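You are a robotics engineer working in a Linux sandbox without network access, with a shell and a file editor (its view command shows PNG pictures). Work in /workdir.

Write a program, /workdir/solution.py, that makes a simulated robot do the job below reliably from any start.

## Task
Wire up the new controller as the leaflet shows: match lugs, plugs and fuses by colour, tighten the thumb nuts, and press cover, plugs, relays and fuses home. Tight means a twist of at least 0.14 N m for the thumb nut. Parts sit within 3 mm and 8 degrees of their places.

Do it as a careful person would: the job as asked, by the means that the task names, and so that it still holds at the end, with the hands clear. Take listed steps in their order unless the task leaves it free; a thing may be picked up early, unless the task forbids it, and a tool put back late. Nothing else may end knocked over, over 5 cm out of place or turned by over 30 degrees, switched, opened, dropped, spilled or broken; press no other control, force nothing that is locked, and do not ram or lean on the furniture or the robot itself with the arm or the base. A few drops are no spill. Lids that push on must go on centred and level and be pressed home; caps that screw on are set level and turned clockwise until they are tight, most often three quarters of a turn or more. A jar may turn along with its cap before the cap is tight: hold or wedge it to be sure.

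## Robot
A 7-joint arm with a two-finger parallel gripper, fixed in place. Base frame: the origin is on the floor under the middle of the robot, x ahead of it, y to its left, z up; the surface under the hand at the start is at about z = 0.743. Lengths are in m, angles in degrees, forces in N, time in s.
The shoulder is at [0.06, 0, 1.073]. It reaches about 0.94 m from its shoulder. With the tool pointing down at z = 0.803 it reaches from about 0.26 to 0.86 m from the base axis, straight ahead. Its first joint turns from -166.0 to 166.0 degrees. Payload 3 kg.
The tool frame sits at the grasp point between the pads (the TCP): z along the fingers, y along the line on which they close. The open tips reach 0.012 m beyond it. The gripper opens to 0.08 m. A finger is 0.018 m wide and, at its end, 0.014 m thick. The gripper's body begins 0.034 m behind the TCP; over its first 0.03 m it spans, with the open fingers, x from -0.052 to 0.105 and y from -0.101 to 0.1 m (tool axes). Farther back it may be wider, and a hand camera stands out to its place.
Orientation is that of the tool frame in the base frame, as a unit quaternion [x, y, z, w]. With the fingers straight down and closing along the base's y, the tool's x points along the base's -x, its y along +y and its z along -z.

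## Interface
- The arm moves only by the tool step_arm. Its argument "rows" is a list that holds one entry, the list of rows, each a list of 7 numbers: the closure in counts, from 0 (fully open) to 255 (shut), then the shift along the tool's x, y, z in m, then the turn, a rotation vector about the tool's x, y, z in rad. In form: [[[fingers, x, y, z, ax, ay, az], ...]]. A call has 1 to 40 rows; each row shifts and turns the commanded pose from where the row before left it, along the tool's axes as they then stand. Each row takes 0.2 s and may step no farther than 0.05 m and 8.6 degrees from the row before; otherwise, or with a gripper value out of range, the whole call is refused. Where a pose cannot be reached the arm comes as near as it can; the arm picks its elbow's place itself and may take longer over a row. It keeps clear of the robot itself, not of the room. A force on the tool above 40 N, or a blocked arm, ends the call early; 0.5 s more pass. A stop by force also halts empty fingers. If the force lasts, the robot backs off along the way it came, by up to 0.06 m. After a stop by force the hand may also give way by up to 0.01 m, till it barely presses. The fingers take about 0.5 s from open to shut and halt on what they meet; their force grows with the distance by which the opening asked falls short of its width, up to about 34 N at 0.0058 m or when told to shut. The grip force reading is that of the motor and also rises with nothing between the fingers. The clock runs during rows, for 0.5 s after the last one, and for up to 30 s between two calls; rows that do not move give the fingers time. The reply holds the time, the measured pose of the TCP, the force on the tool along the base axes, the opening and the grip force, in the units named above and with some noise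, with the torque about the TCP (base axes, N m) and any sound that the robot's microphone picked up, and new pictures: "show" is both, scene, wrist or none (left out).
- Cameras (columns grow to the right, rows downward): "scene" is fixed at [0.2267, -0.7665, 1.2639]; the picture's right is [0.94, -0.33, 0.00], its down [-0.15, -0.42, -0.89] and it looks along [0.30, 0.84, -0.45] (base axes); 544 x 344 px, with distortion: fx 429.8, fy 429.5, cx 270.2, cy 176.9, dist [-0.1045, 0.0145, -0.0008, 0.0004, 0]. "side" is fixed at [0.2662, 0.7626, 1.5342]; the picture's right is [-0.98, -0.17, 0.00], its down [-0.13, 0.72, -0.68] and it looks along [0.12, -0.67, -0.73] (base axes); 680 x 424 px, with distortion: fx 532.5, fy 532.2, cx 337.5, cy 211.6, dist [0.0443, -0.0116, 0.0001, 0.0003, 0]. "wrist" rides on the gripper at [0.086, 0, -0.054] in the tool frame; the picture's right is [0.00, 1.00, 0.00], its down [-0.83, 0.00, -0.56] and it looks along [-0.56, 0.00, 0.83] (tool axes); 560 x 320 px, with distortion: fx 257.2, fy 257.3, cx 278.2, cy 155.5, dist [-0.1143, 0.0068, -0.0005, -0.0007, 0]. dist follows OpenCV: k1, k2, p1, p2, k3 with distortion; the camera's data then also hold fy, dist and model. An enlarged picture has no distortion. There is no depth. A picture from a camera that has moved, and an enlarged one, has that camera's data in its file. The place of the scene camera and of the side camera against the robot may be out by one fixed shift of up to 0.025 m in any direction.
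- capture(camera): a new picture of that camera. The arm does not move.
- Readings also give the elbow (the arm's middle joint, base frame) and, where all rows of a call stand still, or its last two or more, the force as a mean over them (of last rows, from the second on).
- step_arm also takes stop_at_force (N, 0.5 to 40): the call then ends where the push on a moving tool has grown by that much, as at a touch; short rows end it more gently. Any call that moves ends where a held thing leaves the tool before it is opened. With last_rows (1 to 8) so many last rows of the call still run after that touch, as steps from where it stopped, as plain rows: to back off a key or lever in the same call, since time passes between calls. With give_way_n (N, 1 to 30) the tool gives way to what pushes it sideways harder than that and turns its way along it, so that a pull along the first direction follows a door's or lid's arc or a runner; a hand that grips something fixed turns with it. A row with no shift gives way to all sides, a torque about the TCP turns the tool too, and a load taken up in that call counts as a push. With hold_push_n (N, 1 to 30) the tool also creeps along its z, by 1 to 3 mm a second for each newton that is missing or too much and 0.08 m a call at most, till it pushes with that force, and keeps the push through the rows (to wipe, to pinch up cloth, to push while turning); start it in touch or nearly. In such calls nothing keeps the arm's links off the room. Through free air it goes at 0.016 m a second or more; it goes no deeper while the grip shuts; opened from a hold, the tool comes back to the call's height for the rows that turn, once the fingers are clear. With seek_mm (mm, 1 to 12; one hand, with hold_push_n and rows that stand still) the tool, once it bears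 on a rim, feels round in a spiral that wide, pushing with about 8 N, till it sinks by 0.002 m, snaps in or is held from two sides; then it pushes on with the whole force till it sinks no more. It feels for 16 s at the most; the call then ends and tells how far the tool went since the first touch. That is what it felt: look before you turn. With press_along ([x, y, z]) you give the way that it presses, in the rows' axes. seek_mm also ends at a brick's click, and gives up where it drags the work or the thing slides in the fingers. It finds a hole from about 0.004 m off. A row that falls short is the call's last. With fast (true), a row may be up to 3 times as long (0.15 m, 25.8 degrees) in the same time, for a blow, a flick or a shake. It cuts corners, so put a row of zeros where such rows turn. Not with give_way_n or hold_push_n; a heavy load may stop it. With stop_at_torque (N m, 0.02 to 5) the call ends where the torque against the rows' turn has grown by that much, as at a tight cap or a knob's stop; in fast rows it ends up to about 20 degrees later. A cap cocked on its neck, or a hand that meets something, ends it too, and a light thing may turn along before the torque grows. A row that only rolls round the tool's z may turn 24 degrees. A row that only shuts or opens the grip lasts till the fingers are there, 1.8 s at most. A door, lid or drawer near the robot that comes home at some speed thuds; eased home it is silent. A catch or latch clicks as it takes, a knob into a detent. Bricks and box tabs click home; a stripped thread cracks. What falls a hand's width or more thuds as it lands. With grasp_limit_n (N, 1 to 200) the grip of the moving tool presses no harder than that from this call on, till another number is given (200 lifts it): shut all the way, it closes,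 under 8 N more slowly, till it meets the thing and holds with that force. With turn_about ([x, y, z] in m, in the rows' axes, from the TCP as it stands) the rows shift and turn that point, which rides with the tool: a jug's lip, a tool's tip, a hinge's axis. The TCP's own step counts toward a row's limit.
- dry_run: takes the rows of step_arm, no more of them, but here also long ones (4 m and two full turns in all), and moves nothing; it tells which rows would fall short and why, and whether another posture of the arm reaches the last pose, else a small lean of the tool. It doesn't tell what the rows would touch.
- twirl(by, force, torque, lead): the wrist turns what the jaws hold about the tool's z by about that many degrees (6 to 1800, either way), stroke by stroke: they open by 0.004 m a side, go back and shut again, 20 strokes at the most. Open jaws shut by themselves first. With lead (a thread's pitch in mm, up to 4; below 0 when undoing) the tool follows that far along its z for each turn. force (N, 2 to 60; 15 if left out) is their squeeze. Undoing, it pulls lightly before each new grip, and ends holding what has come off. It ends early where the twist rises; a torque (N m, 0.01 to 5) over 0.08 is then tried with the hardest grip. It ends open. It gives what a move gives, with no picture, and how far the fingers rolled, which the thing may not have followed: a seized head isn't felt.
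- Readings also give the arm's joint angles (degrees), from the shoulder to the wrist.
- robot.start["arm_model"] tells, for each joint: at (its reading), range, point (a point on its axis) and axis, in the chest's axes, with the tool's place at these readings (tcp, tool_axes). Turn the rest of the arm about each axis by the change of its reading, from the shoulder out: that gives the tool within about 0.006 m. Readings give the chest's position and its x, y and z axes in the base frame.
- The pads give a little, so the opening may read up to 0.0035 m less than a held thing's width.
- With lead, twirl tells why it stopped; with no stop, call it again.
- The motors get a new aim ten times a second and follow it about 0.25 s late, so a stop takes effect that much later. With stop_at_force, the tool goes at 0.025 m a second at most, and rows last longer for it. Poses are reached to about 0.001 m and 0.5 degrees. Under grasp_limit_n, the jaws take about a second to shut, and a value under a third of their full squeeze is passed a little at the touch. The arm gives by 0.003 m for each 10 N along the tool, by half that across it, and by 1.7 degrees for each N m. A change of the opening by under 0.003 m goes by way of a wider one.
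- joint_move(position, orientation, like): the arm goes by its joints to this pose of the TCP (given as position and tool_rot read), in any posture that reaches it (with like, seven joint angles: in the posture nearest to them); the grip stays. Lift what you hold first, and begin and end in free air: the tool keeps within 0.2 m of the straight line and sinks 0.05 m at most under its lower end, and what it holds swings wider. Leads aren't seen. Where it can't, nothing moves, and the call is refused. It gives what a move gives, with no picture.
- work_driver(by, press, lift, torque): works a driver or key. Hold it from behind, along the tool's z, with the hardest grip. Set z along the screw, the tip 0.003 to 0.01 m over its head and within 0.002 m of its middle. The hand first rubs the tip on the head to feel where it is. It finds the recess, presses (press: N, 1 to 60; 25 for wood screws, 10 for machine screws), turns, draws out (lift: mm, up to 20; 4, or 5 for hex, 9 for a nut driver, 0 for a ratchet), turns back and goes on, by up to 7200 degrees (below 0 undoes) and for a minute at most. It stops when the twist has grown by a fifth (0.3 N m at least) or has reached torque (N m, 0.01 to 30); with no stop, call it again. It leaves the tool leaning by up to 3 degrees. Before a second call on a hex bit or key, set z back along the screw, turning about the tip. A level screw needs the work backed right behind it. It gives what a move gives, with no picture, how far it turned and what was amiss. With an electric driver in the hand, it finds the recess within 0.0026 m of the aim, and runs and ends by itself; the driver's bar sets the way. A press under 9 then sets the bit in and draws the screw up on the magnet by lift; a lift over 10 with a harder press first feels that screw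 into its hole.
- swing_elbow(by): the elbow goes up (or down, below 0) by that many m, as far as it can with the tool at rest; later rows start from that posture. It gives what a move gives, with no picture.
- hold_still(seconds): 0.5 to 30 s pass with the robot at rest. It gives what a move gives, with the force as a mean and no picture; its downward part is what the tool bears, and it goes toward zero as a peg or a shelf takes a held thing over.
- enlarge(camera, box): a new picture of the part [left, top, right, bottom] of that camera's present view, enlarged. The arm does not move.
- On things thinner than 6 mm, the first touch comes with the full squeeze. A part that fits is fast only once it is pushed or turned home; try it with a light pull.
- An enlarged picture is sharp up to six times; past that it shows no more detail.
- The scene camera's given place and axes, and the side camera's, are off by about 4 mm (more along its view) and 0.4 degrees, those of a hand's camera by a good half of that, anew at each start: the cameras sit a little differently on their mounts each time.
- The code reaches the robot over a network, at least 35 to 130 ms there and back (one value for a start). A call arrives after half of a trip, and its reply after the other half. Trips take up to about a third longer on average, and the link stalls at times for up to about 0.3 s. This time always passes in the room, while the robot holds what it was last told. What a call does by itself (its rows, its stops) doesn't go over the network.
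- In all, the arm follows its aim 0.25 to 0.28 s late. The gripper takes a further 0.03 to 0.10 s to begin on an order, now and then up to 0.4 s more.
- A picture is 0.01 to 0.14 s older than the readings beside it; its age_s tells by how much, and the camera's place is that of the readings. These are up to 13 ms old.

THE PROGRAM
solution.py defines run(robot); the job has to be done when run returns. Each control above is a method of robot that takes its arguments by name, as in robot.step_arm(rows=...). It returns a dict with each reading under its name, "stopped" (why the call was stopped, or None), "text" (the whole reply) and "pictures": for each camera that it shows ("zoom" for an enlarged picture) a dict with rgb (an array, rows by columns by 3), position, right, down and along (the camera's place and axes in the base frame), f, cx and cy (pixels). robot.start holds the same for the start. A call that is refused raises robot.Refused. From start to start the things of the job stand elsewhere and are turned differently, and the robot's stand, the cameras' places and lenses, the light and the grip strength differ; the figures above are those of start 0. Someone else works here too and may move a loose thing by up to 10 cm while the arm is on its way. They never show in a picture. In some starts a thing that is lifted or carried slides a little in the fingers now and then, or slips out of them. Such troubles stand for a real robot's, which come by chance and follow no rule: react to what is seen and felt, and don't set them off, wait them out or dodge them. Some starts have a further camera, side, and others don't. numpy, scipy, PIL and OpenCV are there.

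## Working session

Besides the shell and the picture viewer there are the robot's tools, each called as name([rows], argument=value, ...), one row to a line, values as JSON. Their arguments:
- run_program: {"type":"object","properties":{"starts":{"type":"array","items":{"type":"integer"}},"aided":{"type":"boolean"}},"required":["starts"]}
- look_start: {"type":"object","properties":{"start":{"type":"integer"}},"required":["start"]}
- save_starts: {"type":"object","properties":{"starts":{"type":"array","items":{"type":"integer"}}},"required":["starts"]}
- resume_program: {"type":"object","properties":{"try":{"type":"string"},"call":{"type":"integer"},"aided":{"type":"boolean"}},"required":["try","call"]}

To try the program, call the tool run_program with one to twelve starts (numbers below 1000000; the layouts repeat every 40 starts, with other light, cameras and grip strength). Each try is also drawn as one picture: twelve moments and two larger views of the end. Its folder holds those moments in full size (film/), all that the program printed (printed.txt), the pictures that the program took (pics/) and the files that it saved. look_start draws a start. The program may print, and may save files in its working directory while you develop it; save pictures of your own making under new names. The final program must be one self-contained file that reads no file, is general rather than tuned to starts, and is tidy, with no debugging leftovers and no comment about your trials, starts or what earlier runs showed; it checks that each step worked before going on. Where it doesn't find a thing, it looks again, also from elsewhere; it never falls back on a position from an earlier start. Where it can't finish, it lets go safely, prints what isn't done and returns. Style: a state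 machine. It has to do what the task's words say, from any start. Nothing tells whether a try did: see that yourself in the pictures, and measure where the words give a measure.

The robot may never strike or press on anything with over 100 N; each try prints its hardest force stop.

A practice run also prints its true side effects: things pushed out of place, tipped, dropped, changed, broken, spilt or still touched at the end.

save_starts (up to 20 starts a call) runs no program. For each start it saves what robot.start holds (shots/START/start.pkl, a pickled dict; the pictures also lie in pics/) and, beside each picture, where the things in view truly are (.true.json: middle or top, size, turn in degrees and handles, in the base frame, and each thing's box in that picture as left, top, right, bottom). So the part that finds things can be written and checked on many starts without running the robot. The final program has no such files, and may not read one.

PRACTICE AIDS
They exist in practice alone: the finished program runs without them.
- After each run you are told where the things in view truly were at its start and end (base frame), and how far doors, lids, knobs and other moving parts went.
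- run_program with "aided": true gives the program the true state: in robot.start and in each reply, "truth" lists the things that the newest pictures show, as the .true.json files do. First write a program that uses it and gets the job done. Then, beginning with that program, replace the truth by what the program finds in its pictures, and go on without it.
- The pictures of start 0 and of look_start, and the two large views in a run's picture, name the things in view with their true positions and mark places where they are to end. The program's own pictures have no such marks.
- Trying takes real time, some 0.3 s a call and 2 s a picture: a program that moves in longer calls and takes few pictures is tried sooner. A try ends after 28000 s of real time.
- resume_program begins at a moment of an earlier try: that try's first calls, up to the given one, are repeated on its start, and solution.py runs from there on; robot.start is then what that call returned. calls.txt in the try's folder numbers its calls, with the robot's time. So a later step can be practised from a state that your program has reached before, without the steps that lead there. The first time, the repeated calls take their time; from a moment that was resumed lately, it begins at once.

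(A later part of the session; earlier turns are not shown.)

```bash
cd /workdir; cat src/50_kinds.py
```

```text
# --------------------------------------------------------------------------- the parts and how each goes in

CLEARING = (120, 190)


def best_fit(fits):
    return max(fits, key=lambda found: found[1])


def densified(line):
    return np.linspace(line[:-1], line[1:], 4, endpoint=False).reshape(-1, 3)


def upright(pose):
    """The pose of a part that looks the same from below, with its upper side up."""
    return pose if pose[2, 2] >= 0 else pose @ turn(X, 180)


class Part:
    """A loose part, what is known of it, and its seat."""

    faces = []
    tumbles = is_keyed = False
    symmetries = [np.eye(4)]
    lookalikes = [np.eye(4)]
    tumbled_lookalikes = []
    nests = []
    stances = []
    most_roll = 0.0
    most_slope = 0.2
    most_lean = 12.0
    slack = (3, 3, 0.7, 4, 4, 8)
    field = 100.0
    survey_lean = -3.0
    carrying_height = 75.0
    caution = {}
    way_in = (0, 0, 14)
    side_play = [0]
    check_yaws = (0, 70)

    LEAST_QUALITY, SURE_QUALITY = 0.5, 0.68

    def __init__(self, name, colour, seat, relies_on=()):
        self.name, self.colour, self.seat, self.relies_on = name, colour, seat, relies_on
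        self.done = self.was_put_in = self.is_fast = self.is_kinked = False
        self.last_seen = self.lost_at = self.coil = None
        self.tried_hands = []
        self.setbacks = self.misses = self.times_moved = self.times_in_the_way = self.times_on_side = 0

    def middle(self, pose):
        return apply(pose, (self.shape.corners.min(axis=0) + self.shape.corners.max(axis=0)) / 2)

    # ---- finding it

    def likely_spots(self):
        return ([] if self.last_seen is None else [self.last_seen[:2]]) + self.haunts

    def can_be_at(self, points):
        return True

    def identify(self, arm, terrain, rough, wide):
        """The part's pose from closer looks at a sighting, or None if it is something else, and the views taken."""
        if not self.tumbles:
            if not arm.is_at(wide.hand):
                arm.travel(wide.hand)
            view = arm.look(rough[:3, 3], 1.3 * self.field)
            pose, quality = self.lying_pose(view, rough)
            is_sure = quality > self.SURE_QUALITY and not (self.setbacks or self.times_on_side)
            if is_sure or quality < 0.25 or not self.tumbled_lookalikes:
                return pose if quality > self.LEAST_QUALITY else None, [view]
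            rough = pose if quality > self.LEAST_QUALITY else rough
        views, found = [], [(rough, 0.0)]
        for view in self.views_from_around(arm, terrain, apply(rough, self.blob.corners.mean(axis=0))):
            views.append(view)
            if len(views) > 1:
                found.append(self.any_pose_in(views, found[-1][0] if found[-1][1] > self.LEAST_QUALITY else rough))
                if found[-1][1] < 0.38 or (found[-1][1] > 0.7 and not self.is_keyed):
                    break
        pose, quality = found[-1] if found[-1][1] > self.LEAST_QUALITY or best_fit(found)[1] < 0.62 else best_fit(found)
        return pose if quality > self.LEAST_QUALITY else None, views

    def lying_pose(self, view, rough):
        """The pose and its quality from one view, for a part that lies about level."""
        pose, quality = best_fit(fit(self.shape, rough @ twin, [view], self.slack, FAR_REACHES) for twin in self.lookalikes)
        return pose, quality * (colour_share(self, view, pose) > 0.2)

    def views_from_around(self, arm, terrain, point):
        for roll in (-60, 50, 160):
            with contextlib.suppress(Setback):
                hands = [arm.outlook(point, arm.bearing(point) + roll, lean, 155) for lean in (-5, 8, 20)]
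                arm.travel(next((hand for hand in hands if terrain.in_sight(point, (hand @ CAMERA)[:3, 3])), hands[-1]))
                yield arm.look(point, 150)

    def any_pose_in(self, views, rough):
        """The pose and its quality from views from several sides, however the part may lie."""
        centre = shift(self.blob.corners.mean(axis=0))
        poses = np.vstack([scattered([rough @ centre], 2500, spread) for spread in ((4, 4, 6, 120, 120, 120), (6, 6, 5, 10, 10, 60))])
        outlines = climb(self, views, poses @ inverse(centre), (2.5, 2.5, 2.5, 10, 10, 10), 4.0, 10)
        if outlines[0][1] < 0.3:
            return rough, 0.0
        poses = scattered([pose @ twin for pose, _ in [*outlines, (rough, 0)] for twin in self.tumbled_lookalikes],
                          600 // len(self.tumbled_lookalikes), (3, 3, 3, 10, 10, 14))
        found = climb(self, views, poses, (1.5, 1.5, 1.5, 5, 5, 5), 2.5, 20, by_edges=True)

        def merit(pose):
            return 1.5 * lettering_score(self.faces, pose, views) - self.is_sunk(pose)

        twins = sorted((found[0][0] @ twin for twin in self.tumbled_lookalikes), key=merit, reverse=True)[:12]
        best = max((fit(self.shape, twin, views, LOOSE_SLACK) for twin in twins), key=lambda f: f[1] + merit(f[0]))
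        closer, _ = climb(self, views, scattered([best[0]], 6, (1, 1, 1, 2, 2, 2)), (1, 1, 1, 3, 3, 3), 1.2, 6, by_edges=True)[0]
        pose, quality = best_fit([best, *(fit(self.shape, guess, views, LOOSE_SLACK) for guess in (best[0], closer))])
        return pose, 0.0 if self.is_sunk(pose) else min(quality, 0.25 + silhouette_scores(self, views, pose[None], 1.5)[0])

    def is_sunk(self, pose):
        """Whether the pose is impossible because it lies in the bench or in something fixed."""
        corners, middle = apply(pose, self.shape.corners), apply(pose, self.blob.corners.mean(axis=0, keepdims=True))
        floor = 0 if PLATE.depth(corners * (1, 1, 0) - Z).max() < 0 else TABLE
        return corners[:, 2].min() < floor - 3 or min(BOARD.depth(middle), TRAY.depth(middle)) < 0

    def comes_before(self, other):
        return False

    def lies_under(self, other, pose, wide, terrain):
        return False

    def is_pinned_by(self, other, pose, wide):
        return False

    def way_from_under(self, others, pose, wide, terrain):
        return None

    # ---- moving it

    def pinch_cost(self, hands):
        return 0.0

    def times_tried(self, hands):
        """How often the hand has been at about each of these poses to move the part."""
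        return sum((np.abs(hands - tried)[..., :3, :] * (3, 3, 3, 0.15) < 1).all(axis=(-1, -2)) for tried in self.tried_hands)

    def stopovers(self, planner, pose, aside):
        """Goals on the free bench, the cheaper the more easily the part can go on to its seat from there.

        The part may be set down a little tilted, so that it tips into its stance.
        """
        goals = []
        for spot in planner.terrain.free_spots(CLEARING, 2, 38, 3):
            for stance, yaw in itertools.product(self.stances, range(0, 360, 30)):
                place = shift(spot) @ turn(Z, yaw)
                onward = planner.to_seat(planner.grips(place @ self.shape.resting(stance)))
                cost = planner.DETOUR + (0.4 * onward[0].cost if onward else 15 - 8 * stance[2, 2]) + CHANCE.uniform(0, 0.5)
                goals += [Goal(cost + 0.3 * norm(tilt), place @ self.shape.resting(turn(tilt, 1) @ stance), None, False)
                          for tilt in (0 * X, 15 * X, -15 * X, 15 * Y, -15 * Y)]
        return goals

    def ease(self, arm, held):
        """Makes the part easier to handle later on, before it is set down at a stopover."""

    def refuge(self, terrain, pose):
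        """Where to put the part back if, taken from this pose, it does not go in."""
        spots = terrain.free_spots(CLEARING, 1, 38, 3) if self.tumbles else []
        return shift(spots[0]) @ self.shape.resting(pose) if spots else pose

    def depth_below_top(self, grip):
        """How far below the part's highest point the fingertips get."""
        return max(0.0, apply(grip.hand @ grip.held, self.shape.corners)[:, 2].max() - grip.hand[2, 3] + 15)

    def pose_in_hand(self, arm, held):
        """Where the part now sits between the fingers; it may have slid."""
        pads, expected = arm.pose @ shift(0, 0, 6), arm.pose @ held
        view = arm.look(self.middle(expected), self.field)

        def fitted(guess):
            return fit(self.shape, guess, [view], (1, 0.3, 1, 1.5, 3, 1), pivot=pads)

        def slid(way):
            return likeliest(self.shape, [pads @ shift(by * way) @ turn(Y, pitch) @ inverse(pads) @ expected
                                          for by in np.linspace(-14, 14, 49) for pitch in range(-56, 57, 2)], view)

        pose, quality = fitted(expected)
        across = unit(np.cross(Y, apply(inverse(pads), view.eye) - apply(inverse(pads), self.middle(expected))))
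        other, other_quality = best_fit(fitted(fitted(slid(apply(turn(Y, angle), across)))[0]) for angle in (0, 36, 72, 108, 144))
        return inverse(arm.pose) @ (other if other_quality > max(quality + 0.1, 0.55) else pose)

    # ---- putting it in

    def entry(self, pose):
        """The pose just before the part goes in."""
        return shift(self.way_in) @ pose

    def is_near_seat(self, point):
        return point is not None and norm((point - self.seat[:3, 3])[:2]) < 30

    def still_to_go(self, pose):
        return float((pose - self.seat)[:3, 3] @ unit(self.way_in))

    def is_engaged(self, pose):
        """Whether the part is some way into its seat."""
        aside = norm(np.cross((pose - self.seat)[:3, 3], unit(self.way_in)))
        return aside < 2.5 and self.still_to_go(pose) < norm(self.way_in) - 1

    def install(self, arm, held):
        """Presses the part into its seat until it holds against a light pull."""
        outward, arm.has_snapped = unit(self.way_in), False
        for force in (25, 28, 30):
            if force < 30 and self.is_engaged(arm.pose @ held):
                arm.press(-outward, force)
            else:
                arm.settle(self.entry(self.seat) @ inverse(held))
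                arm.seek(-outward, force)
            self.is_fast = (arm.has_snapped or self.still_to_go(arm.pose @ held) < 3) and arm.is_held_back(outward)
            if self.is_fast:
                return arm.let_go(6)
        raise Setback("it does not go in")

    def look_at_seat(self, arm, yaw=0):
        """The part's pose if it is seen at its seat, else None, and the view."""
        point = self.middle(self.seat)
        arm.travel(arm.outlook(point, yaw, -10, 150))
        view = arm.look(point, self.field)
        poses = [shift(short * unit(self.way_in) + aside * Y) @ self.seat
                 for aside in self.side_play for short in np.arange(-2, 12, 0.5)]
        pose, quality = fit(self.shape, likeliest(self.shape, poses, view), [view],
                            (*(0.3 + np.abs(unit(self.way_in))), 1, 1, 1), (1.0, 0.7, 0.5, 0.45))
        return pose if quality > 0.45 else None, view

    def is_home(self, pose):
        return self.is_fast and self.is_engaged(pose) and self.still_to_go(pose) < 2.2 and gap(pose, self.seat)[1] < 5


class Wired(Part):
    """A part on one of the controller's wires."""

    reach = 190.0
    caution = {"stop_at_force": 10}

    def likely_spots(self):
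        return ([] if self.last_seen is None else [(0.6 * self.last_seen + 0.4 * OUTLET)[:2]]) + self.haunts

    def can_be_at(self, points):
        return (points[..., 0] > -12) & (points[..., 0] < 335) & (np.linalg.norm(points - OUTLET, axis=-1) < 320)

    def identify(self, arm, terrain, rough, wide):
        pose, views = super().identify(arm, terrain, rough, wide)
        if pose is None or not self.can_be_at(pose[:3, 3]):
            return None, views
        self.coil = wrap(180 - heading(pose[:3, 0]))
        return upright(pose), views

    def stopovers(self, planner, pose, aside):
        """Goals a little way towards the seat or, for a part that is in the way, at its place in the fan of wires."""
        here = pose[:3, 3]
        onward = (100, self.seat[1, 3], here[2]) - here
        near = OUTLET + apply(turn(Z, self.fan_angle), self.reach * X) if aside else here + unit(onward) * min(norm(onward), 70)
        wanted = self.coil + aside * wrap(self.fan_angle - 180)
        turns = {np.clip(wanted, -most, most) for most in (0, 45, 90, 150, 220)}
        goals = [Goal(planner.DETOUR + 0.03 * norm(spot - near) + np.interp(abs(wanted - turned), (0, 120, 420), (0, 2.4, 24)),
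                      shift(spot) @ turn(Z, heading(pose[:3, 0]) + turned) @ stance, turned, False)
                 for spot, stance, turned in itertools.product(planner.terrain.free_spots(near, 6, 26, 6), self.stances, turns)]
        return [goal for goal in goals if self.wire_needed(goal.pose) < max(self.reach - 5, self.wire_needed(pose))]

    def wire_needed(self, pose):
        return norm(apply(pose, -25 * X) - OUTLET)


class Lug(Wired):
    shape, blob, thickness = LUG, Shape([box(26, 10, 10)], spacing=3), 11.0
    rests = [shift(0, 0, 5.5)]
    lookalikes = [np.eye(4), turn(Z, 180)]
    tumbled_lookalikes = [turn(Z, yaw) @ turn(X, roll) for yaw in (0, 180) for roll in range(0, 180, 30)]
    haunts = [(150, 150), (260, 130)]
    holds = [*(Hold((24, 11.2, 8), side * Y, [lean], [(-11 if lean else -9.5, 0, 5.2)], cost=1.5 * (side > 0))
               for side in (-1, 1) for lean in (-10, 0, 10)),
             *both_ways((24, 11.2, 8), Y, range(-40, 41, 20), [(x, 0, 4) for x in (-12, 0, 12)], final=False),
             *both_ways((25.8, 11.2, 8), Y, (-15, 0, 15), [(-15, 0, 4), (-17.5, 0, 4)], final=False),
             *both_ways(((-35, -19), 9, 4.6), Y, (-15, 0, 15), [(-27, 0, 4)], cost=6, final=False, width=4.6),
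             *both_ways((24, 8, 10.8), Z, (0, 180), [(0, 0, 0)], cost=3, final=False),
             *both_ways(((21, 33), 15.2, 3.5), Y, [0], [(27, 0, 4.5)], cost=2, final=False)]
    most_slope = 0.7
    field = 125.0
    carrying_height = 46.0
    way_in = (-0.5, 0, 12)

    def __init__(self, colour):
        self.stud = shift(0, STUDS[colour], RING_SEAT + 0.9)
        self.fan_angle, self.reach = 95 - 0.4 * STUDS[colour], 170.0 if colour == "black" else 210.0
        self.wire, self.is_twisted = np.empty((0, 3)), False
        super().__init__(f"{colour} lug", colour, self.on_stud())

    @property
    def stances(self):
        """A lug on its side is let go half rolled over, unless the twist in its wire resists that."""
        height, roll = (8, 90) if self.is_twisted else (38, 50)
        return self.rests + [shift(0, 0, height) @ turn(X, side * roll) for side in (-1, 1)]

    def on_stud(self, yaw=0.0, rise=0.0, roll=0.0):
        return lifted(self.stud, rise) @ turn(Z, 180 + yaw) @ turn(X, roll) @ shift(-RING)

    def identify(self, arm, terrain, rough, wide):
        pose, views = super().identify(arm, terrain, rough, wide)
        if pose is not None:
            self.wire, coil = follow_wire(wide, self.colour, pose)
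            passing = apply(inverse(pose), self.wire[5:])
            is_looped = (LUG.depth(passing) < 3).any()
            # A wire that lies across the sleeve would wind round the fingers if its loop were undone.
< truncated lines 306-344 >
...s along the lug and its wire, between the terminal block and the bundle at the controller."""
        line = densified([*apply(pose, np.linspace(RING, -13 * X, 10)), *self.wire])
        return line[(np.linalg.norm(line - OUTLET, axis=1) > 80) & (line[:, 0] > 50)]

    def lies_under(self, other, pose, wide, terrain):
        """Whether another lug, or its wire, lies across this one."""
        line = self.open_stretch(pose)
        if not self.comes_before(other) or not len(line):
            return False
        covered = wide.sample(wide.project([line]), colour_map(wide, other.colour))[0] > 0.6
        for sleeve, score in sightings(other, wide, terrain)[:1]:
            covered |= (score > 0.6) & (np.abs(apply(inverse(sleeve), line)[:, :2]) < (16, 3)).all(axis=1)
        return covered.sum() >= 3

    def is_pinned_by(self, other, pose, wide):
        """Whether the wire of a lug that goes on earlier lies across the sleeve or just behind it."""
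        if not other.comes_before(self):
            return False
        line = densified([*apply(pose, np.linspace(11 * X, -13 * X, 7)), *self.wire[:8]])
        return (wide.sample(wide.project([line]), colour_map(wide, other.colour)) > 0.6).sum() >= 3

    def way_from_under(self, others, pose, wide, terrain):
        """The level direction in which the wire slips out from under another lug's ring, if one may rest on it."""
        line = self.open_stretch(pose)
        for sleeve, score in (found for other in filter(self.comes_before, others) for found in sightings(other, wide, terrain)[:1]):
            if score > 0.45 and (np.abs(apply(inverse(sleeve), line)[:, :2]) < (40, 7)).all(axis=1).any():
                return unit(min((line - sleeve[:3, 3]) * (1, 1, 0), key=norm))
        return None

    def pinch_cost(self, hands):
        """High for the hand's poses at which a loop of the wire would get between the fingers or under them."""
        local = np.abs((self.wire[4:] - hands[:, None, :3, 3]) @ hands[:, :3, :3])
        return np.max(ramp(local[..., 0], 14, 11) * np.interp(local[..., 1], (10, 15, 22, 26), (12, 4, 4, 0)), axis=1, initial=0)

    def stopovers(self, planner, pose, aside):
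        """A lug that has slipped off its stud is only drawn back a little, out from between the barriers."""
        in_lane = [Goal(planner.DETOUR - 4, shift(12, 0, 1) @ self.seat, None, False)] * bool(gap(pose, self.seat)[0] < 20)
        return in_lane + super().stopovers(planner, pose, aside)

    def ease(self, arm, held):
        """Pulls a kinked wire just taut, which straightens it, and bends one back that pushes the lug past its stud."""
        begin, pose = arm.aim, arm.pose @ held
        outward = unit((pose[:3, 3] - OUTLET) * (1, 1, 0))
        self.times_on_side += abs(held[1, 2]) > 0.7
        if self.is_kinked and angle_between(pose[:3, 0], outward) < 45:
            arm.touch(shift(60 * outward + 25 * Z) @ begin, 4, step=4)
        elif self.is_near_seat(pose[:3, 3]):
            arm.touch(shift(min(45, 10 * self.setbacks), 0, 0) @ begin, 4, step=4)
        arm.move(begin, step=10)

    def is_engaged(self, pose):
        return False

    def install(self, arm, held):
        """Lowers the ring over the stud."""
        self.coil, self.wire, self.is_kinked = 0.0, np.empty((0, 3)), False
        arm.settle(self.entry(self.seat) @ inverse(held))
        for _ in range(2):
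            if arm.width < self.thickness - 3.6:
                raise Setback("it has slipped out of the fingers")
            arm.seek(-Z, 5)
            if apply(arm.pose @ held, RING)[2] < RING_SEAT + 5:
                return arm.let_go(8, X)
        raise Setback("the ring does not go over the stud")

    def view_of_stud(self, arm, yaw):
        point = apply(self.stud, (20, 0, 4))
        arm.travel(arm.outlook(point, yaw, 12, 160), height=70)
        return arm.look(point, 145)

    def look_at_seat(self, arm, yaw=0):
        view = self.view_of_stud(arm, yaw)
        return self.pose_near_stud(view), view

    def pose_near_stud(self, view):
        """The lug's pose if the view shows it loosely on its stud or beside that."""
        guesses = [likeliest(LUG, [self.on_stud(*way) for way in grid(range(-50, 51), range(0, 11, 2), [roll])], view)
                   for roll in range(-45, 46, 15)]
        found = best_fit(fit(LUG, guess, [view], (1, 1, 1.5, 8, 8, 3), pivot=self.stud) for guess in guesses)
        if found[1] < 0.6:
            shifts = np.array([shift(step) for step in grid(range(-20, 31), range(-22, 23), [0])])
            guesses = [likeliest(LUG, shifts @ self.on_stud(yaw, 2), view) for yaw in range(-40, 41, 5)]
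            found = best_fit([found, *(fit(LUG, guess, [view], (2, 2, 1, 8, 8, 4)) for guess in guesses)])
        return found[0] if found[1] > 0.55 else None

    def is_home(self, pose):
        ring = apply(pose, RING)
        return norm((ring - self.stud[:3, 3])[:2]) < 2.8 and ring[2] < STUD_TOP + 1

    def turned(self, arm):
        """By how much the lug is turned under its nut, or None if it is not seen there."""
        screens = [(NUT, lifted(self.stud, 1))]
        for yaw in (0, 70):
            view = self.view_of_stud(arm, yaw)
            guess = likeliest(SHANK, [self.on_stud(angle) for angle in range(-45, 46)], view, screens)
            pose, quality = fit(SHANK, guess, [view], (0.7, 0.7, 0.3, 1, 1, 2), (1.4, 1.0, 0.7, 0.5, 0.45), self.stud, screens)
            if quality > 0.45 and self.is_home(pose):
                return heading(-pose[:3, 0])
        return None

    def straighten(self, arm, turned):
        """Dips an edge of the shut fingertips beside the sleeve and rakes the sleeve into line."""
        side, y = np.sign(turned), self.stud[1, 3]
        edge = np.array([8.8 * side, 0, 12.2])
        hand = hand_pose((41.5, y + 40 * np.sin(np.radians(turned)) + 10 * side, 19), 90, -25 * side) @ shift(-edge)
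        arm.travel(lifted(hand, 14), height=75, opening=1)
        arm.touch(hand, 6)
        for _ in range(4):
            beyond = side * (apply(arm.pose, edge)[1] - y) - 7.1
            if beyond < 0.6 or arm.touch(shift(0, -side * (beyond + 0.3), 0) @ arm.aim, 25):
                break
        arm.move(shift(0, 2 * side, 0) @ arm.pose, shift(0, 2 * side, 30) @ arm.pose, step=10)


class Plug(Wired):
    shape, thickness = PLUG, 20.0
    blob = Shape([Solid(np.vstack([box(22, 20, 12).corners, box((9, 21), 15, 8).corners]))], spacing=4)
    rests = stances = [shift(0, 0, 6.4)]
    lookalikes = tumbled_lookalikes = [np.eye(4), shift(10, 0, 0) @ turn(Z, 180)]
    haunts = [(160, -200)]
    holds = [Hold((20, 20, 11), -Y, (-15, 0, 15), [(-1, 0, 4.5)]),
             Hold((20, 20, 11), Y, (-15, 0, 15), [(-1, 0, 4.5)], cost=1.5),
             *both_ways((20, 20, 11), Y, range(-40, 41, 20), [(x, 0, 4) for x in (-10, 0, 10)], final=False)]
    most_lean = 17.0
    way_in = (13, 0, 0)

    def __init__(self, colour):
        super().__init__(f"{colour} plug", colour, shift(68.7, PLUG_SOCKETS[colour], 15.4) @ turn(Z, 180))
        self.fan_angle = -183 - 0.5 * PLUG_SOCKETS[colour]
        self.survey_lean = 26.0 if colour == "white" else 10.0


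class Nut(Part):
    shape, blob, thickness = NUT, Shape([Solid(np.vstack([circle(10.5, z, 12) for z in (6, 19.7)]))], spacing=5), 21.0
    rests = [np.eye(4), shift(0, 0, 10.3) @ turn(Y, 90)]
    stances = [turn(Y, angle) for angle in (0, 90, -90)]
    symmetries = [turn(Z, angle) for angle in range(0, 360, 15)]
    tumbled_lookalikes = [np.eye(4), shift(0, 0, 25.7) @ turn(X, 180)]
    haunts = [(-30, 200), (-30, -50)]
    holds = [Hold((14, 20.6, (6, 19.7)), Y, [0], [(0, 0, 21.2)]),
             Hold((14, 20.6, (6, 19.7)), Y, range(0, 360, 10), [(0, 0, 13)], final=False),
             Hold((12, 12, (0, 20)), Z, [-90], [(0, 0, 10)], cost=1, final=False)]
    slack = (3, 3, 1, 0.5, 0.5, 0.01)
    field = 80.0
    way_in = (0, 0, 10)

    SNUG, TIGHT = 0.1, 0.14
    CLEAR, LIGHT_HOLD = 27.5, 18.5

    def __init__(self, lug, relies_on):
        super().__init__(f"thumb nut on the {lug.colour} stud", "black", lifted(lug.stud, 0.9), relies_on)
        self.lug = lug

    def hand(self, yaw):
        """Where the hand turns the nut, with the fingertips above the towers."""
        return hand_pose((*self.seat[:2, 3], 45.2 if abs(self.seat[1, 3]) > 80 else 43.8), yaw)

    def install(self, arm, held):
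        """Screws the nut down, and straightens the lug under it."""
        if not self.is_engaged(arm.pose @ held):
            self.start_thread(arm, held)
        self.run_down(arm)
        for _ in range(4):
            self.tighten(arm)
            turned = self.lug.turned(arm)
            if turned is None:
                raise Setback("the lug is not seen lying flat under it")
            if abs(turned) < 4.5:
                self.is_fast = True
                return
            self.lug.straighten(arm, turned)
            arm.travel(lifted(self.hand(0), 12), height=58, opening=self.CLEAR)
        raise Setback("the lug under it stays askew")

    def start_thread(self, arm, held):
        """Sets the nut on the stud and turns it until it holds against a light pull."""
        def spun(hand, by):
            return [self.seat @ turn(Z, angle) @ inverse(self.seat) @ hand for angle in np.linspace(0, by, 2 + int(abs(by) / 8))[1:]]

        hand = self.entry(self.seat) @ inverse(held)
        for attempt in range(3):
            arm.roll_to(-175)
            hand = spun(hand, wrap(arm.attitude(arm.pose)[1] - arm.attitude(hand)[1]))[-1]
            arm.move(lifted(hand, 4), step=8)
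            arm.settle(hand)
            arm.touch(lifted(hand, -7), 6)
            if attempt or (arm.pose @ held)[2, 3] > STUD_TOP - 0.5:
                arm.seek(-Z, 5)
            arm.follow(*spun(arm.aim, arm.roll - 95), hold_push_n=4)
            if arm.touch(lifted(arm.pose, 5), 9, step=1):
                return arm.move(lifted(arm.aim, -1))
            arm.move(at_least(arm.aim, hand[2, 3] + 6), step=5)
        raise Setback("its thread does not catch")

    def run_down(self, arm):
        """Spins the nut in long, light strokes until it is snug."""
        arm.stay(opening=self.CLEAR)
        arm.settle(self.hand(arm.attitude(arm.pose)[1]))
        for _ in range(12):
            if arm.roll_to(-185):
                arm.settle(self.hand(arm.attitude(arm.pose)[1]))
            arm.stay(opening=self.LIGHT_HOLD)
            if arm.width < self.LIGHT_HOLD + 0.6:
                raise Setback("the fingers do not find it on the stud")
            snug = arm.roll_to(100, stop_at_torque=self.SNUG)
            arm.stay(opening=self.CLEAR)
            if snug:
                return

    def tighten(self, arm):
        """Turns slowly with the hardest grip until the twist is passed twice running, by as much as the grip allows."""
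        for excess in (0.08, 0.06, 0.04, 0.03, 0.02, 0.02):
            arm.roll_to(-60)
            arm.settle(self.hand(arm.attitude(arm.pose)[1]))
            arm.stay(opening=self.LIGHT_HOLD)
            arm.stay(opening=0)
            tight = all("torque" in str(arm.follow(arm.aim @ turn(Z, by), sweep=3, stop_at_torque=self.TIGHT + excess))
                        for by in (115, 40))
            arm.stay(opening=self.CLEAR)
            if tight:
                return arm.move(lifted(arm.aim, 20), step=10)
        raise Setback("it does not get tight")


class Cover(Part):
    shape, blob, thickness = COVER, Shape([box(242, 44, (-3, 0))], spacing=8), 44.0
    rests = [shift(0, 0, 24)]
    symmetries = [np.eye(4), turn(Z, 180)]
    haunts = [(210, 360)]
    holds = [Hold(((x - 9, x + 9), 44, (-17, -5)), Y, (-20, -10, 0, 10, 20), [(x, 0, -3)], cost=abs(x) / 10)
             for x in range(-40, 41, 5)]
    most_lean = 22.0
    slack = (4, 4, 1, 1, 1, 3)
    field = 330.0
    carrying_height = 84.0
    way_in = (0, 0, 12)
    side_play = np.linspace(-15, 15, 61)
    check_yaws = (0, 12)

    def __init__(self):
        super().__init__("cover", "yellow", shift(0, 0, 45.6) @ turn(Z, 90))

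    def identify(self, arm, terrain, rough, wide):
        """Only its ends tell how high it lies and where along its length, so it is looked at from its side."""
        (pose, quality), views = self.lying_pose(wide, rough), []
        yaw = min(heading(pose[:3, 1]), heading(-pose[:3, 1]), key=lambda yaw: abs(wrap(yaw - arm.bearing(pose[:3, 3]))))
        lengthwise = np.array([shift(by * X) for by in np.arange(-70, 70, 0.5)])
        for lean in (5, 40):
            if quality < 0.25 or colour_share(self, wide, pose) < 0.35:
                return None, views
            arm.travel(arm.outlook(pose[:3, 3], yaw, lean, 250))
            view = arm.look(pose[:3, 3], 400)
            views.append(view)
            ray = unit(view.eye - pose[:3, 3])
            pose, _ = fit(COVER, likeliest(COVER, slides(view, 20) @ pose, view), [view], self.slack, FAR_REACHES)
            guesses = [likeliest(COVER, shift(by * ray) @ pose @ lengthwise, view) for by in range(-30, 31, 5)]
            pose, quality = best_fit(fit(COVER, guess, views, LOOSE_SLACK, FAR_REACHES) for guess in guesses)
        return pose if quality > self.LEAST_QUALITY else None, views


class Relay(Part):
    shape, faces, blob, thickness = RELAY, RELAY_FACES, Shape([box(29, 29, 28.5)], spacing=6), 29.0
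    tumbles = is_keyed = True
    rests = [shift(0, 0, z) for z in (14.5, 25, 30)]
    nests = [shift(nest) @ shift(0, 0, 14.5) for nest in RELAY_NESTS]
    stances = [np.eye(4)] + [turn(axis, angle) for axis in (X, Y) for angle in (-90, 90)]
    tumbled_lookalikes = [turn(v, 1) for v in Rotation.create_group("O").as_rotvec(degrees=True)]
    haunts = [(0, 290)]
    holds = [hold for axis in (X, Y) for hold in both_ways((30.4, 28.2, 28), axis, range(0, 360, 5), [(0, 0, 2)])]
    most_roll, most_lean = 8.0, 53.0
    carrying_height = 85.0

    def __init__(self, number):
        super().__init__(f"relay {number + 1}", "black", shift(RELAY_SOCKETS[number]) @ shift(0, 0, 14.8))


class Fuse(Part):
    shape, faces, blob, thickness = FUSE, FUSE_FACES, Shape([box(29, 8, 22)], spacing=4), 13.0
    tumbles = True
    rests = [shift(0, 0, 27), shift(0, 0, 4.5) @ turn(X, 90), shift(0, 0, 14) @ turn(X, 45), shift(0, 0, 14) @ turn(Y, 90)]
    nests = [shift(nest) @ shift(0, 0, 12) for nest in FUSE_NESTS]
    stances = [turn(X, 90), turn(Y, 90), turn(X, 180)]
    symmetries = [np.eye(4), turn(Z, 180)]
    tumbled_lookalikes = [np.eye(4), turn(X, 180)]
    haunts = [(0, 190)]
    holds = [*both_ways((29, 8, 22), X, range(0, 360, 5), [(0, 0, 1), (0, 0, 6)]),
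             *both_ways((29, 8.4, 22), Y, range(0, 360, 10), [(0, 0, 5)]),
             *both_ways((24, 2.5, (-23, 11)), Z, range(0, 360, 15), [(0, 0, -6)], cost=2, final=False)]
    most_roll, most_lean = 8.0, 53.0
    carrying_height = 85.0

    def __init__(self, colour):
        super().__init__(f"{colour} fuse", colour, shift(FUSE_HOLDERS[colour]) @ shift(0, 0, 11.5) @ turn(Z, 90))
```

```bash
cd /workdir; cat src/30_arm.py; sed -n 300,348p src/50_kinds.py
```

```text
# --------------------------------------------------------------------------- the arm

class Setback(Exception):
    """A step did not work out; the state machine decides what follows."""


def hand_pose(position, yaw, lean=0.0):
    """Fingers down, the camera on the side opposite to the heading `yaw`; a lean lifts the camera."""
    return shift(position) @ turn(Z, yaw) @ turn(Y, lean) @ DOWN


def lifted(pose, by):
    return shift(0, 0, by) @ pose


def at_least(pose, height):
    return lifted(pose, max(0.0, height - pose[2, 3]))


def trespass(pose):
    """How far the hand, at a pose in the base frame, reaches into the room that the robot keeps around itself."""
    points = apply(pose, BODY_POINTS)
    return float(np.minimum(185 - points[:, 0], 190 - np.abs(points[:, 1])).max())


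class Linkage:
    """The arm's joints, to tell beforehand how comfortably a pose is reached."""

    def __init__(self, start):
        model = start["arm_model"]
        axes, tool = np.array(start["chest axes"]), np.array(model["tool_axes"])
        chest = frame(1000 * np.array(start["chest position"]), axes[0], axes[2])
        self.points = apply(chest, 1000 * np.array(model["point"]))
        self.axes = unit(np.array(model["axis"]) @ chest[:3, :3].T)
        self.tool = chest @ frame(1000 * np.array(model["tcp"]), tool[0], tool[2])
        self.rest, self.limits = np.array(model["at"]), np.array(model["range"], float)
        self.limits[3, 1] += 20  # Close to its base, the arm swings its elbow out instead of folding further.

    def forward(self, joints):
        turns = Rotation.from_rotvec(self.axes * np.radians(joints - self.rest)[:, None]).as_matrix()
        rotation, offset, points, axes = np.eye(3), np.zeros(3), [], []
        for point, axis, step in zip(self.points, self.axes, turns):
            points.append(rotation @ point + offset)
            axes.append(rotation @ axis)
            rotation = rotation @ step
            offset = points[-1] - rotation @ point
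        tip = rotation @ self.tool[:3, 3] + offset
        return tip, rotation @ self.tool[:3, :3], np.hstack([np.cross(axes, tip - points) / 300, axes]).T

    def margin(self, pose, roll):
        """Degrees left to the nearest joint limit at this pose in the base frame; below 0 if out of reach."""
        joints = np.array([heading(pose[:3, 3]), 25.0, 0.0, 115.0, 0.0, 45.0, -roll])
        for _ in range(25):
            tip, rotation, slope = self.forward(joints)
            room = np.minimum(joints - self.limits[:, 0], self.limits[:, 1] - joints)
            error = np.r_[(pose[:3, 3] - tip) / 300, Rotation.from_matrix(pose[:3, :3] @ rotation.T).as_rotvec()]
            if norm(error) < 0.002:
                return float(min(*room, joints[3] - 24, 80 - abs(joints[4]), 60 - abs(joints[2]), 5 - trespass(pose) / 2))
            freedom = np.array([1, 1, 0.3, 1, 1, np.clip(room[5] / 30, 0.1, 1), 1])
            slope = slope * freedom
            step = np.degrees(freedom * (slope.T @ np.linalg.solve(slope @ slope.T + 1e-3 * np.eye(6), error)))
            joints += step * min(1.0, 20 / np.abs(step).max())
        return -90.0


class Arm:
    """Moves the hand and takes its pictures, in the board frame."""

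    TRAVEL_HEIGHT = 95.0
    ROW_UNITS = np.repeat([0.001, np.pi / 180], 3)

    def __init__(self, robot):
        self.robot = robot
        self.mount = Mount()
        self.linkage = Linkage(robot.start)
        self.reply = robot.start
        self.opening = 80.0
        self.scenery, self.pops, self.has_snapped = [], [], False
        self.base_aim = self.base_pose
        self.lens = robot.start["pictures"]["wrist"]
        self.camera_offsets = [self.camera_offset(View(self.lens, self.mount))]

    # ---- readings

    @property
    def base_pose(self):
        pose = shift(1000 * np.array(self.reply["position"]))
        pose[:3, :3] = Rotation.from_quat(self.reply["tool_rot"]).as_matrix()
        return pose

    @property
    def pose(self):
        return self.mount.to_work @ self.base_pose

    @property
    def aim(self):
        return self.mount.to_work @ self.base_aim

    @property
    def width(self):
        return 1000 * self.reply["width"]

    @property
    def force(self):
        return self.mount.to_work[:3, :3] @ self.reply.get("mean force", self.reply["wrist_force"])

    @property
    def roll(self):
        """The last joint's angle; it grows as the hand turns clockwise."""
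        return self.reply["joint angles"][6]

    def bearing(self, point):
        """The heading from the robot to the point."""
        return heading(np.asarray(point)[:2] - self.mount.to_work[:2, 3])

    def attitude(self, pose):
        """The pose's lean, as a rotation vector, and its yaw, counted the way that the wrist can go."""
        lean = unit(np.cross(-Z, pose[:3, 2])) * angle_between(-Z, pose[:3, 2])
        middle = self.bearing(pose[:3, 3]) - self.linkage.limits[6].mean()
        return lean, middle + wrap(heading(-(turn(lean, -1) @ pose)[:3, 0]) - middle)

    def margin(self, pose):
        roll = self.attitude(pose)[1] - self.bearing(pose[:3, 3])
        return self.linkage.margin(inverse(self.mount.to_work) @ pose, roll)

    def cramp(self, pose):
        """By how much the hand at this pose is too close to the robot to turn freely."""
        pose = inverse(self.mount.to_work) @ pose
        return max(0.0, 1.3 * trespass(pose), 350 - norm(apply(pose, -210 * Z) - self.linkage.points[1]))

    def clear_of_robot(self, pose):
        return shift(self.cramp(pose) * apply(turn(Z, self.bearing(pose[:3, 3])), X)) @ pose

    # ---- moves

    def take_reply(self, reply, aim=None):
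        """Notes the readings and the sounds. Tells whether the call ran to its end."""
        self.reply = reply
        is_whole = not (reply["stopped"] or any(name.startswith("out of reach") for name in reply))
        self.base_aim = inverse(self.mount.to_work) @ aim if is_whole and aim is not None else self.base_pose
        for sound in re.findall("snap|pop", str(reply.get("heard"))):
            self.has_snapped = sound == "snap"
            self.pops += [self.pose[:3, 3]] * (sound == "pop")
        return is_whole

    def follow(self, *poses, step=48.0, sweep=8.4, opening=None, **options):
        """Goes through the poses in straight lines. Gives the reason if the robot stopped early."""
        if opening is not None:
            self.opening = float(np.clip(opening, 0, 80))
        closure = round(255 * (1 - self.opening / 80))
        path, rows = [self.aim], []
        for begin, end in zip((self.aim, *poses), poses):
            distance, angle = gap(begin, end)
            count = int(np.ceil(max(distance / step, angle / sweep, 1)))
            for i in range(count):
                change = untwist(inverse(path[-1]) @ blend(begin, end, (i + 1) / count))
                row = np.round(change * self.ROW_UNITS, 4)
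                rows.append([closure, *row.tolist()])
                path.append(path[-1] @ twist(row / self.ROW_UNITS))
        drifts = "hold_push_n" in options or "give_way_n" in options
        for first in range(0, len(rows), 40):
            part = rows[first:first + 40]
            if not self.take_reply(self.robot.step_arm(rows=[part], **options), None if drifts else path[first + len(part)]):
                break
        return self.reply["stopped"]

    def move(self, *poses, **options):
        stopped = self.follow(*poses, **options)
        if stopped:
            raise Setback(stopped)

    def stay(self, rows=1, **options):
        return self.follow(*[self.aim] * rows, **options)

    def touch(self, target, force, step=2.5):
        """Goes slowly towards the target. Tells whether it met something on the way."""
        return bool(self.follow(target, step=step, stop_at_force=force))

    def grasp(self):
        """Shuts the fingers softly, so that they meet the thing without a jolt, and then ever harder."""
        for limit in (7, 16, 200):
            self.stay(opening=0, grasp_limit_n=limit)

    def let_go(self, slack, way_out=Z):
        """Opens the fingers and lifts them. Where they have no room to open, they shut lightly and slide along the way out."""
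        width = self.width
        for _ in range(4):
            self.stay(opening=width + slack)
            if self.opening - self.width < 1.2:
                break
            self.stay(opening=0, grasp_limit_n=2)
            self.touch(shift(3 * way_out) @ self.aim, 15)
        self.move(lifted(self.aim, 30), step=10)

    def travel(self, target, height=TRAVEL_HEIGHT, **options):
        """Goes up, across and down to the target. The wrist turns well away from the robot, the way that its range allows."""
        begin, end = at_least(self.aim, height), at_least(target, height)
        (lean0, yaw0), (lean1, yaw1) = self.attitude(begin), self.attitude(end)
        yaw0 += 360 * round((self.bearing(begin[:3, 3]) - self.roll - yaw0) / 360)
        count = int(np.ceil(max(gap(begin, end)[0] / (0.98 * options.get("step", 48.0)), 1,
                                np.hypot(yaw1 - yaw0, norm(lean1 - lean0)) / (0.9 * options.get("sweep", 8.4)))))
        way = [placed(turn(lean0 + s * (lean1 - lean0), 1) @ hand_pose(0 * Z, yaw0 + s * (yaw1 - yaw0)),
                      begin[:3, 3] + s * (end[:3, 3] - begin[:3, 3])) for s in np.linspace(0, 1, count + 1)]
        way = [self.aim, begin, *map(self.clear_of_robot, way * (count > 2)), end, target]
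        self.move(*[pose for last, pose in zip(way, way[1:]) if max(gap(last, pose)) > 1], target, **options)
        if not self.is_at(target):
            self.base_aim = self.base_pose
            self.move(target, target)
        if not self.is_at(target):
            self.base_aim = self.base_pose
            raise Setback("the arm fell short of its goal")

    def is_at(self, target):
        distance, angle = gap(self.pose, target)
        return distance < 5 and angle < 2.5

    def unwind(self, point):
        """Turns the shoulder back, high over the bench, if it has twisted into a posture with less room."""
        joints = np.array([heading(apply(inverse(self.mount.to_work), point)), 0.0, 0.0, 135.0, 0.0, 45.0, 0.0])
        tip, rotation, _ = self.linkage.forward(joints)
        for _ in range(2):
            if abs(self.reply["joint angles"][2]) < 50:
                return
            self.travel(lifted(self.mount.to_work @ frame(tip, rotation[:, 0], rotation[:, 2]), -30))
            with contextlib.suppress(self.robot.Refused):
                self.take_reply(self.robot.joint_move(position=(tip / 1000).tolist(), like=joints.tolist(),
                                                      orientation=Rotation.from_matrix(rotation).as_quat().tolist()))

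    def settle(self, target, step=8):
        """Goes to the target, then takes out most of what is left between it and the measured pose."""
        self.move(target, step=step)
        for _ in range(2):
            distance, angle = gap(self.pose, target)
            if distance < 0.9 and angle < 0.8:
                return
            self.base_aim = blend(self.base_aim, self.base_pose, 0.9 if distance > 2 else 0.6)
            self.move(target)

    def press(self, direction, force, **options):
        self.stay(8, hold_push_n=force, press_along=np.round(direction @ self.aim[:3, :3], 4).tolist(), **options)

    def seek(self, direction, force):
        """Presses along the direction, feeling round for the way in."""
        self.press(direction, force, seek_mm=3)

    def is_held_back(self, direction):
        """Eases off and pulls very lightly along the direction. Tells whether what the fingers hold resists."""
        begin, push, way = self.pose, self.force @ direction, 0.0
        for _ in range(14):
            self.follow(*[shift((0.4 + 0.14 * max(push, 0)) * direction) @ self.aim] * 4)
            push, way = self.force @ direction, (self.pose - begin)[:3, 3] @ direction
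            if push < -2.5 or way > 1.5:
                break
        self.base_aim = self.base_pose
        return push < -2.5 and way < 1.5

    def roll_to(self, roll, **options):
        """Turns the hand quickly about its own axis. Gives the reason if the robot stopped early."""
        by = roll - self.roll
        steps = np.linspace(0, by, int(abs(by) / 23.5) + 2)[1:]
        return self.follow(*[self.aim @ turn(Z, angle) for angle in steps], sweep=23.9, **options)

    # ---- pictures

    def camera_offset(self, view):
        """How far the hand's place by the picture's data lies from its place by the last reading."""
        return (view.given @ inverse(CAMERA) - self.base_pose)[:3, 3]

    def viewpoint(self, point, yaw, lean, distance):
        """The hand's pose from which the camera sees the point, clear of the fingers."""
        pose = hand_pose(0 * Z, yaw, lean)
        return placed(pose, point - apply(pose @ CAMERA, distance * unit([0, -0.15, 1])))

    def outlook(self, point, yaw, lean, distance):
        """The viewpoint within reach, and clear of the leaflet's stand, that is most like the one asked for."""
        turned = wrap(self.bearing(point) - yaw)
        for less, share in sorted(itertools.product((0, 13, 26, 40, 55, -15, -30), (0, 0.3, 0.6, 1)),
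                                  key=lambda change: abs(change[0]) + 45 * change[1]):
            pose = self.viewpoint(point, yaw + share * turned, lean - less, distance)
            has_room = LEAFLET.depth(pose[:3, 3] + circle(110, 35, 8)).min() > 0 and self.cramp(pose) < 40
            if has_room and self.margin(at_least(pose, self.TRAVEL_HEIGHT)) > 3:
                return pose
        raise Setback("no view of the place is within reach")

    def look(self, point, field, exact=True):
        """An enlarged picture, about `field` wide at the point. An exact one is taken with the arm at rest."""
        local = apply(inverse(self.pose @ CAMERA), point)
        flat = local[:2] / max(local[2], 1.0)
        k1 = 0.0 if self.lens.get("dist") is None else self.lens["dist"][0]
        middle = self.lens["f"] * flat * (1 + k1 * min(flat @ flat, 1.5)) + (self.lens["cx"], self.lens["cy"])
        size = np.array(self.lens["rgb"].shape[1::-1])
        half = size / 2 * np.clip(self.lens["f"] * field / norm(local) / size[0], 1 / 6, 1)
        middle = np.clip(middle, half, size - half)
        cut = np.rint(np.r_[middle - half, middle + half]).astype(int).tolist()
        restless = False
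        for _ in range(3):
            if exact and restless:
                self.stay()
            picture = self.robot.enlarge(camera="wrist", box=cut)["pictures"]["zoom"]
            view = View(picture, self.mount, hand_shapes(self.pose, self.width) + self.scenery)
            offset = self.camera_offset(view)
            usual = np.median(self.camera_offsets, axis=0)
            self.camera_offsets.append(offset)
            restless = norm(offset - usual) > 0.6
            if not (exact and restless):
                break
        view.given[:3, 3] -= usual if restless else (usual + offset) / 2
        view.hand = self.pose
        return view
        pose, views = super().identify(arm, terrain, rough, wide)
        if pose is not None:
            self.wire, coil = follow_wire(wide, self.colour, pose)
            passing = apply(inverse(pose), self.wire[5:])
            is_looped = (LUG.depth(passing) < 3).any()
            # A wire that lies across the sleeve would wind round the fingers if its loop were undone.
            is_across = ((np.abs(passing[:, 0] + 8) < 12) & (np.abs(passing[:, 1]) < 2.2)).any()
            self.coil = 90 + wrap(coil - 90) if is_across or abs(coil - 90) > (330 if is_looped else 230) else coil
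            is_bent = is_looped or (self.coil < 45 and self.lost_at is None)
            is_on_side = pose[2, 2] < 0.6
            self.is_kinked = (is_bent and self.times_moved < 2) or is_on_side
            self.is_twisted = is_on_side and self.times_on_side > 1
            if self.is_twisted:  # The wire takes another set when it is coiled once round and then drawn out.
                self.coil = 225 - self.fan_angle + (self.fan_angle - heading(pose[:3, 0]) - 45) % 360
        return pose, views

    def lying_pose(self, view, rough):
        found = super().lying_pose(view, rough)
        return found if found[1] > self.SURE_QUALITY else best_fit([found, self.pose_by_ring([view], rough, [5.5], [0])])

    def any_pose_in(self, views, rough):
        found = super().any_pose_in(views, rough)
        return best_fit([found, self.pose_by_ring(views, rough, range(2, 21, 3), (-15, 0, 15))])

    def pose_by_ring(self, views, rough, heights, tilts):
        """Where the sleeve does not stand out from the wires around it, the lug is told by its ring."""
        xs, ys = rough[:2, 3, None] + np.arange(-50, 51, 1.25)
        places = np.array([[shift(place) for place in grid(xs, ys, [height])] for height in heights])
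        scores = np.array([edge_scores(EYELET, views, level, 1.5) for level in places])
        best = scores.max(axis=0).reshape(len(xs), -1)
        peaks = np.argsort(-(best * (best == cv2.dilate(best, disc(7)))).ravel())[:12]
        rings = [ring @ turn(Z, yaw) for ring in places[scores.argmax(axis=0)[peaks], peaks] for yaw in range(0, 360, 4)]
        poses = [ring @ turn(Y, pitch) @ turn(X, roll) @ shift(-RING) for ring in rings
                 if colour_share(self, views[0], ring @ shift(-RING)) > 0.4 for pitch, roll in itertools.product(tilts, tilts)]
        guesses = climb(self, views, np.array([rough, *poses]), (1, 1, 0.3 * len(tilts), 7, 7, 3), 1.5, 16, by_edges=True)
        fits = [fit(LUG, guess, views, LOOSE_SLACK if len(views) > 1 else self.slack) for guess, _ in guesses[:5]]
        return best_fit((pose, quality * (quality > 0.55 and colour_share(self, views[0], pose) > 0.5 and self.can_be_at(pose[:3, 3])))
                        for pose, quality in fits)

    def comes_before(self, other):
        """Whether the other part is a lug farther along the row of studs; the wires of those mostly lie on top."""
        return isinstance(other, Lug) and other.stud[1, 3] > self.stud[1, 3]

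    def open_stretch(self, pose):
        """Points along the lug and its wire, between the terminal block and the bundle at the controller."""
        line = densified([*apply(pose, np.linspace(RING, -13 * X, 10)), *self.wire])
        return line[(np.linalg.norm(line - OUTLET, axis=1) > 80) & (line[:, 0] > 50)]

    def lies_under(self, other, pose, wide, terrain):
```

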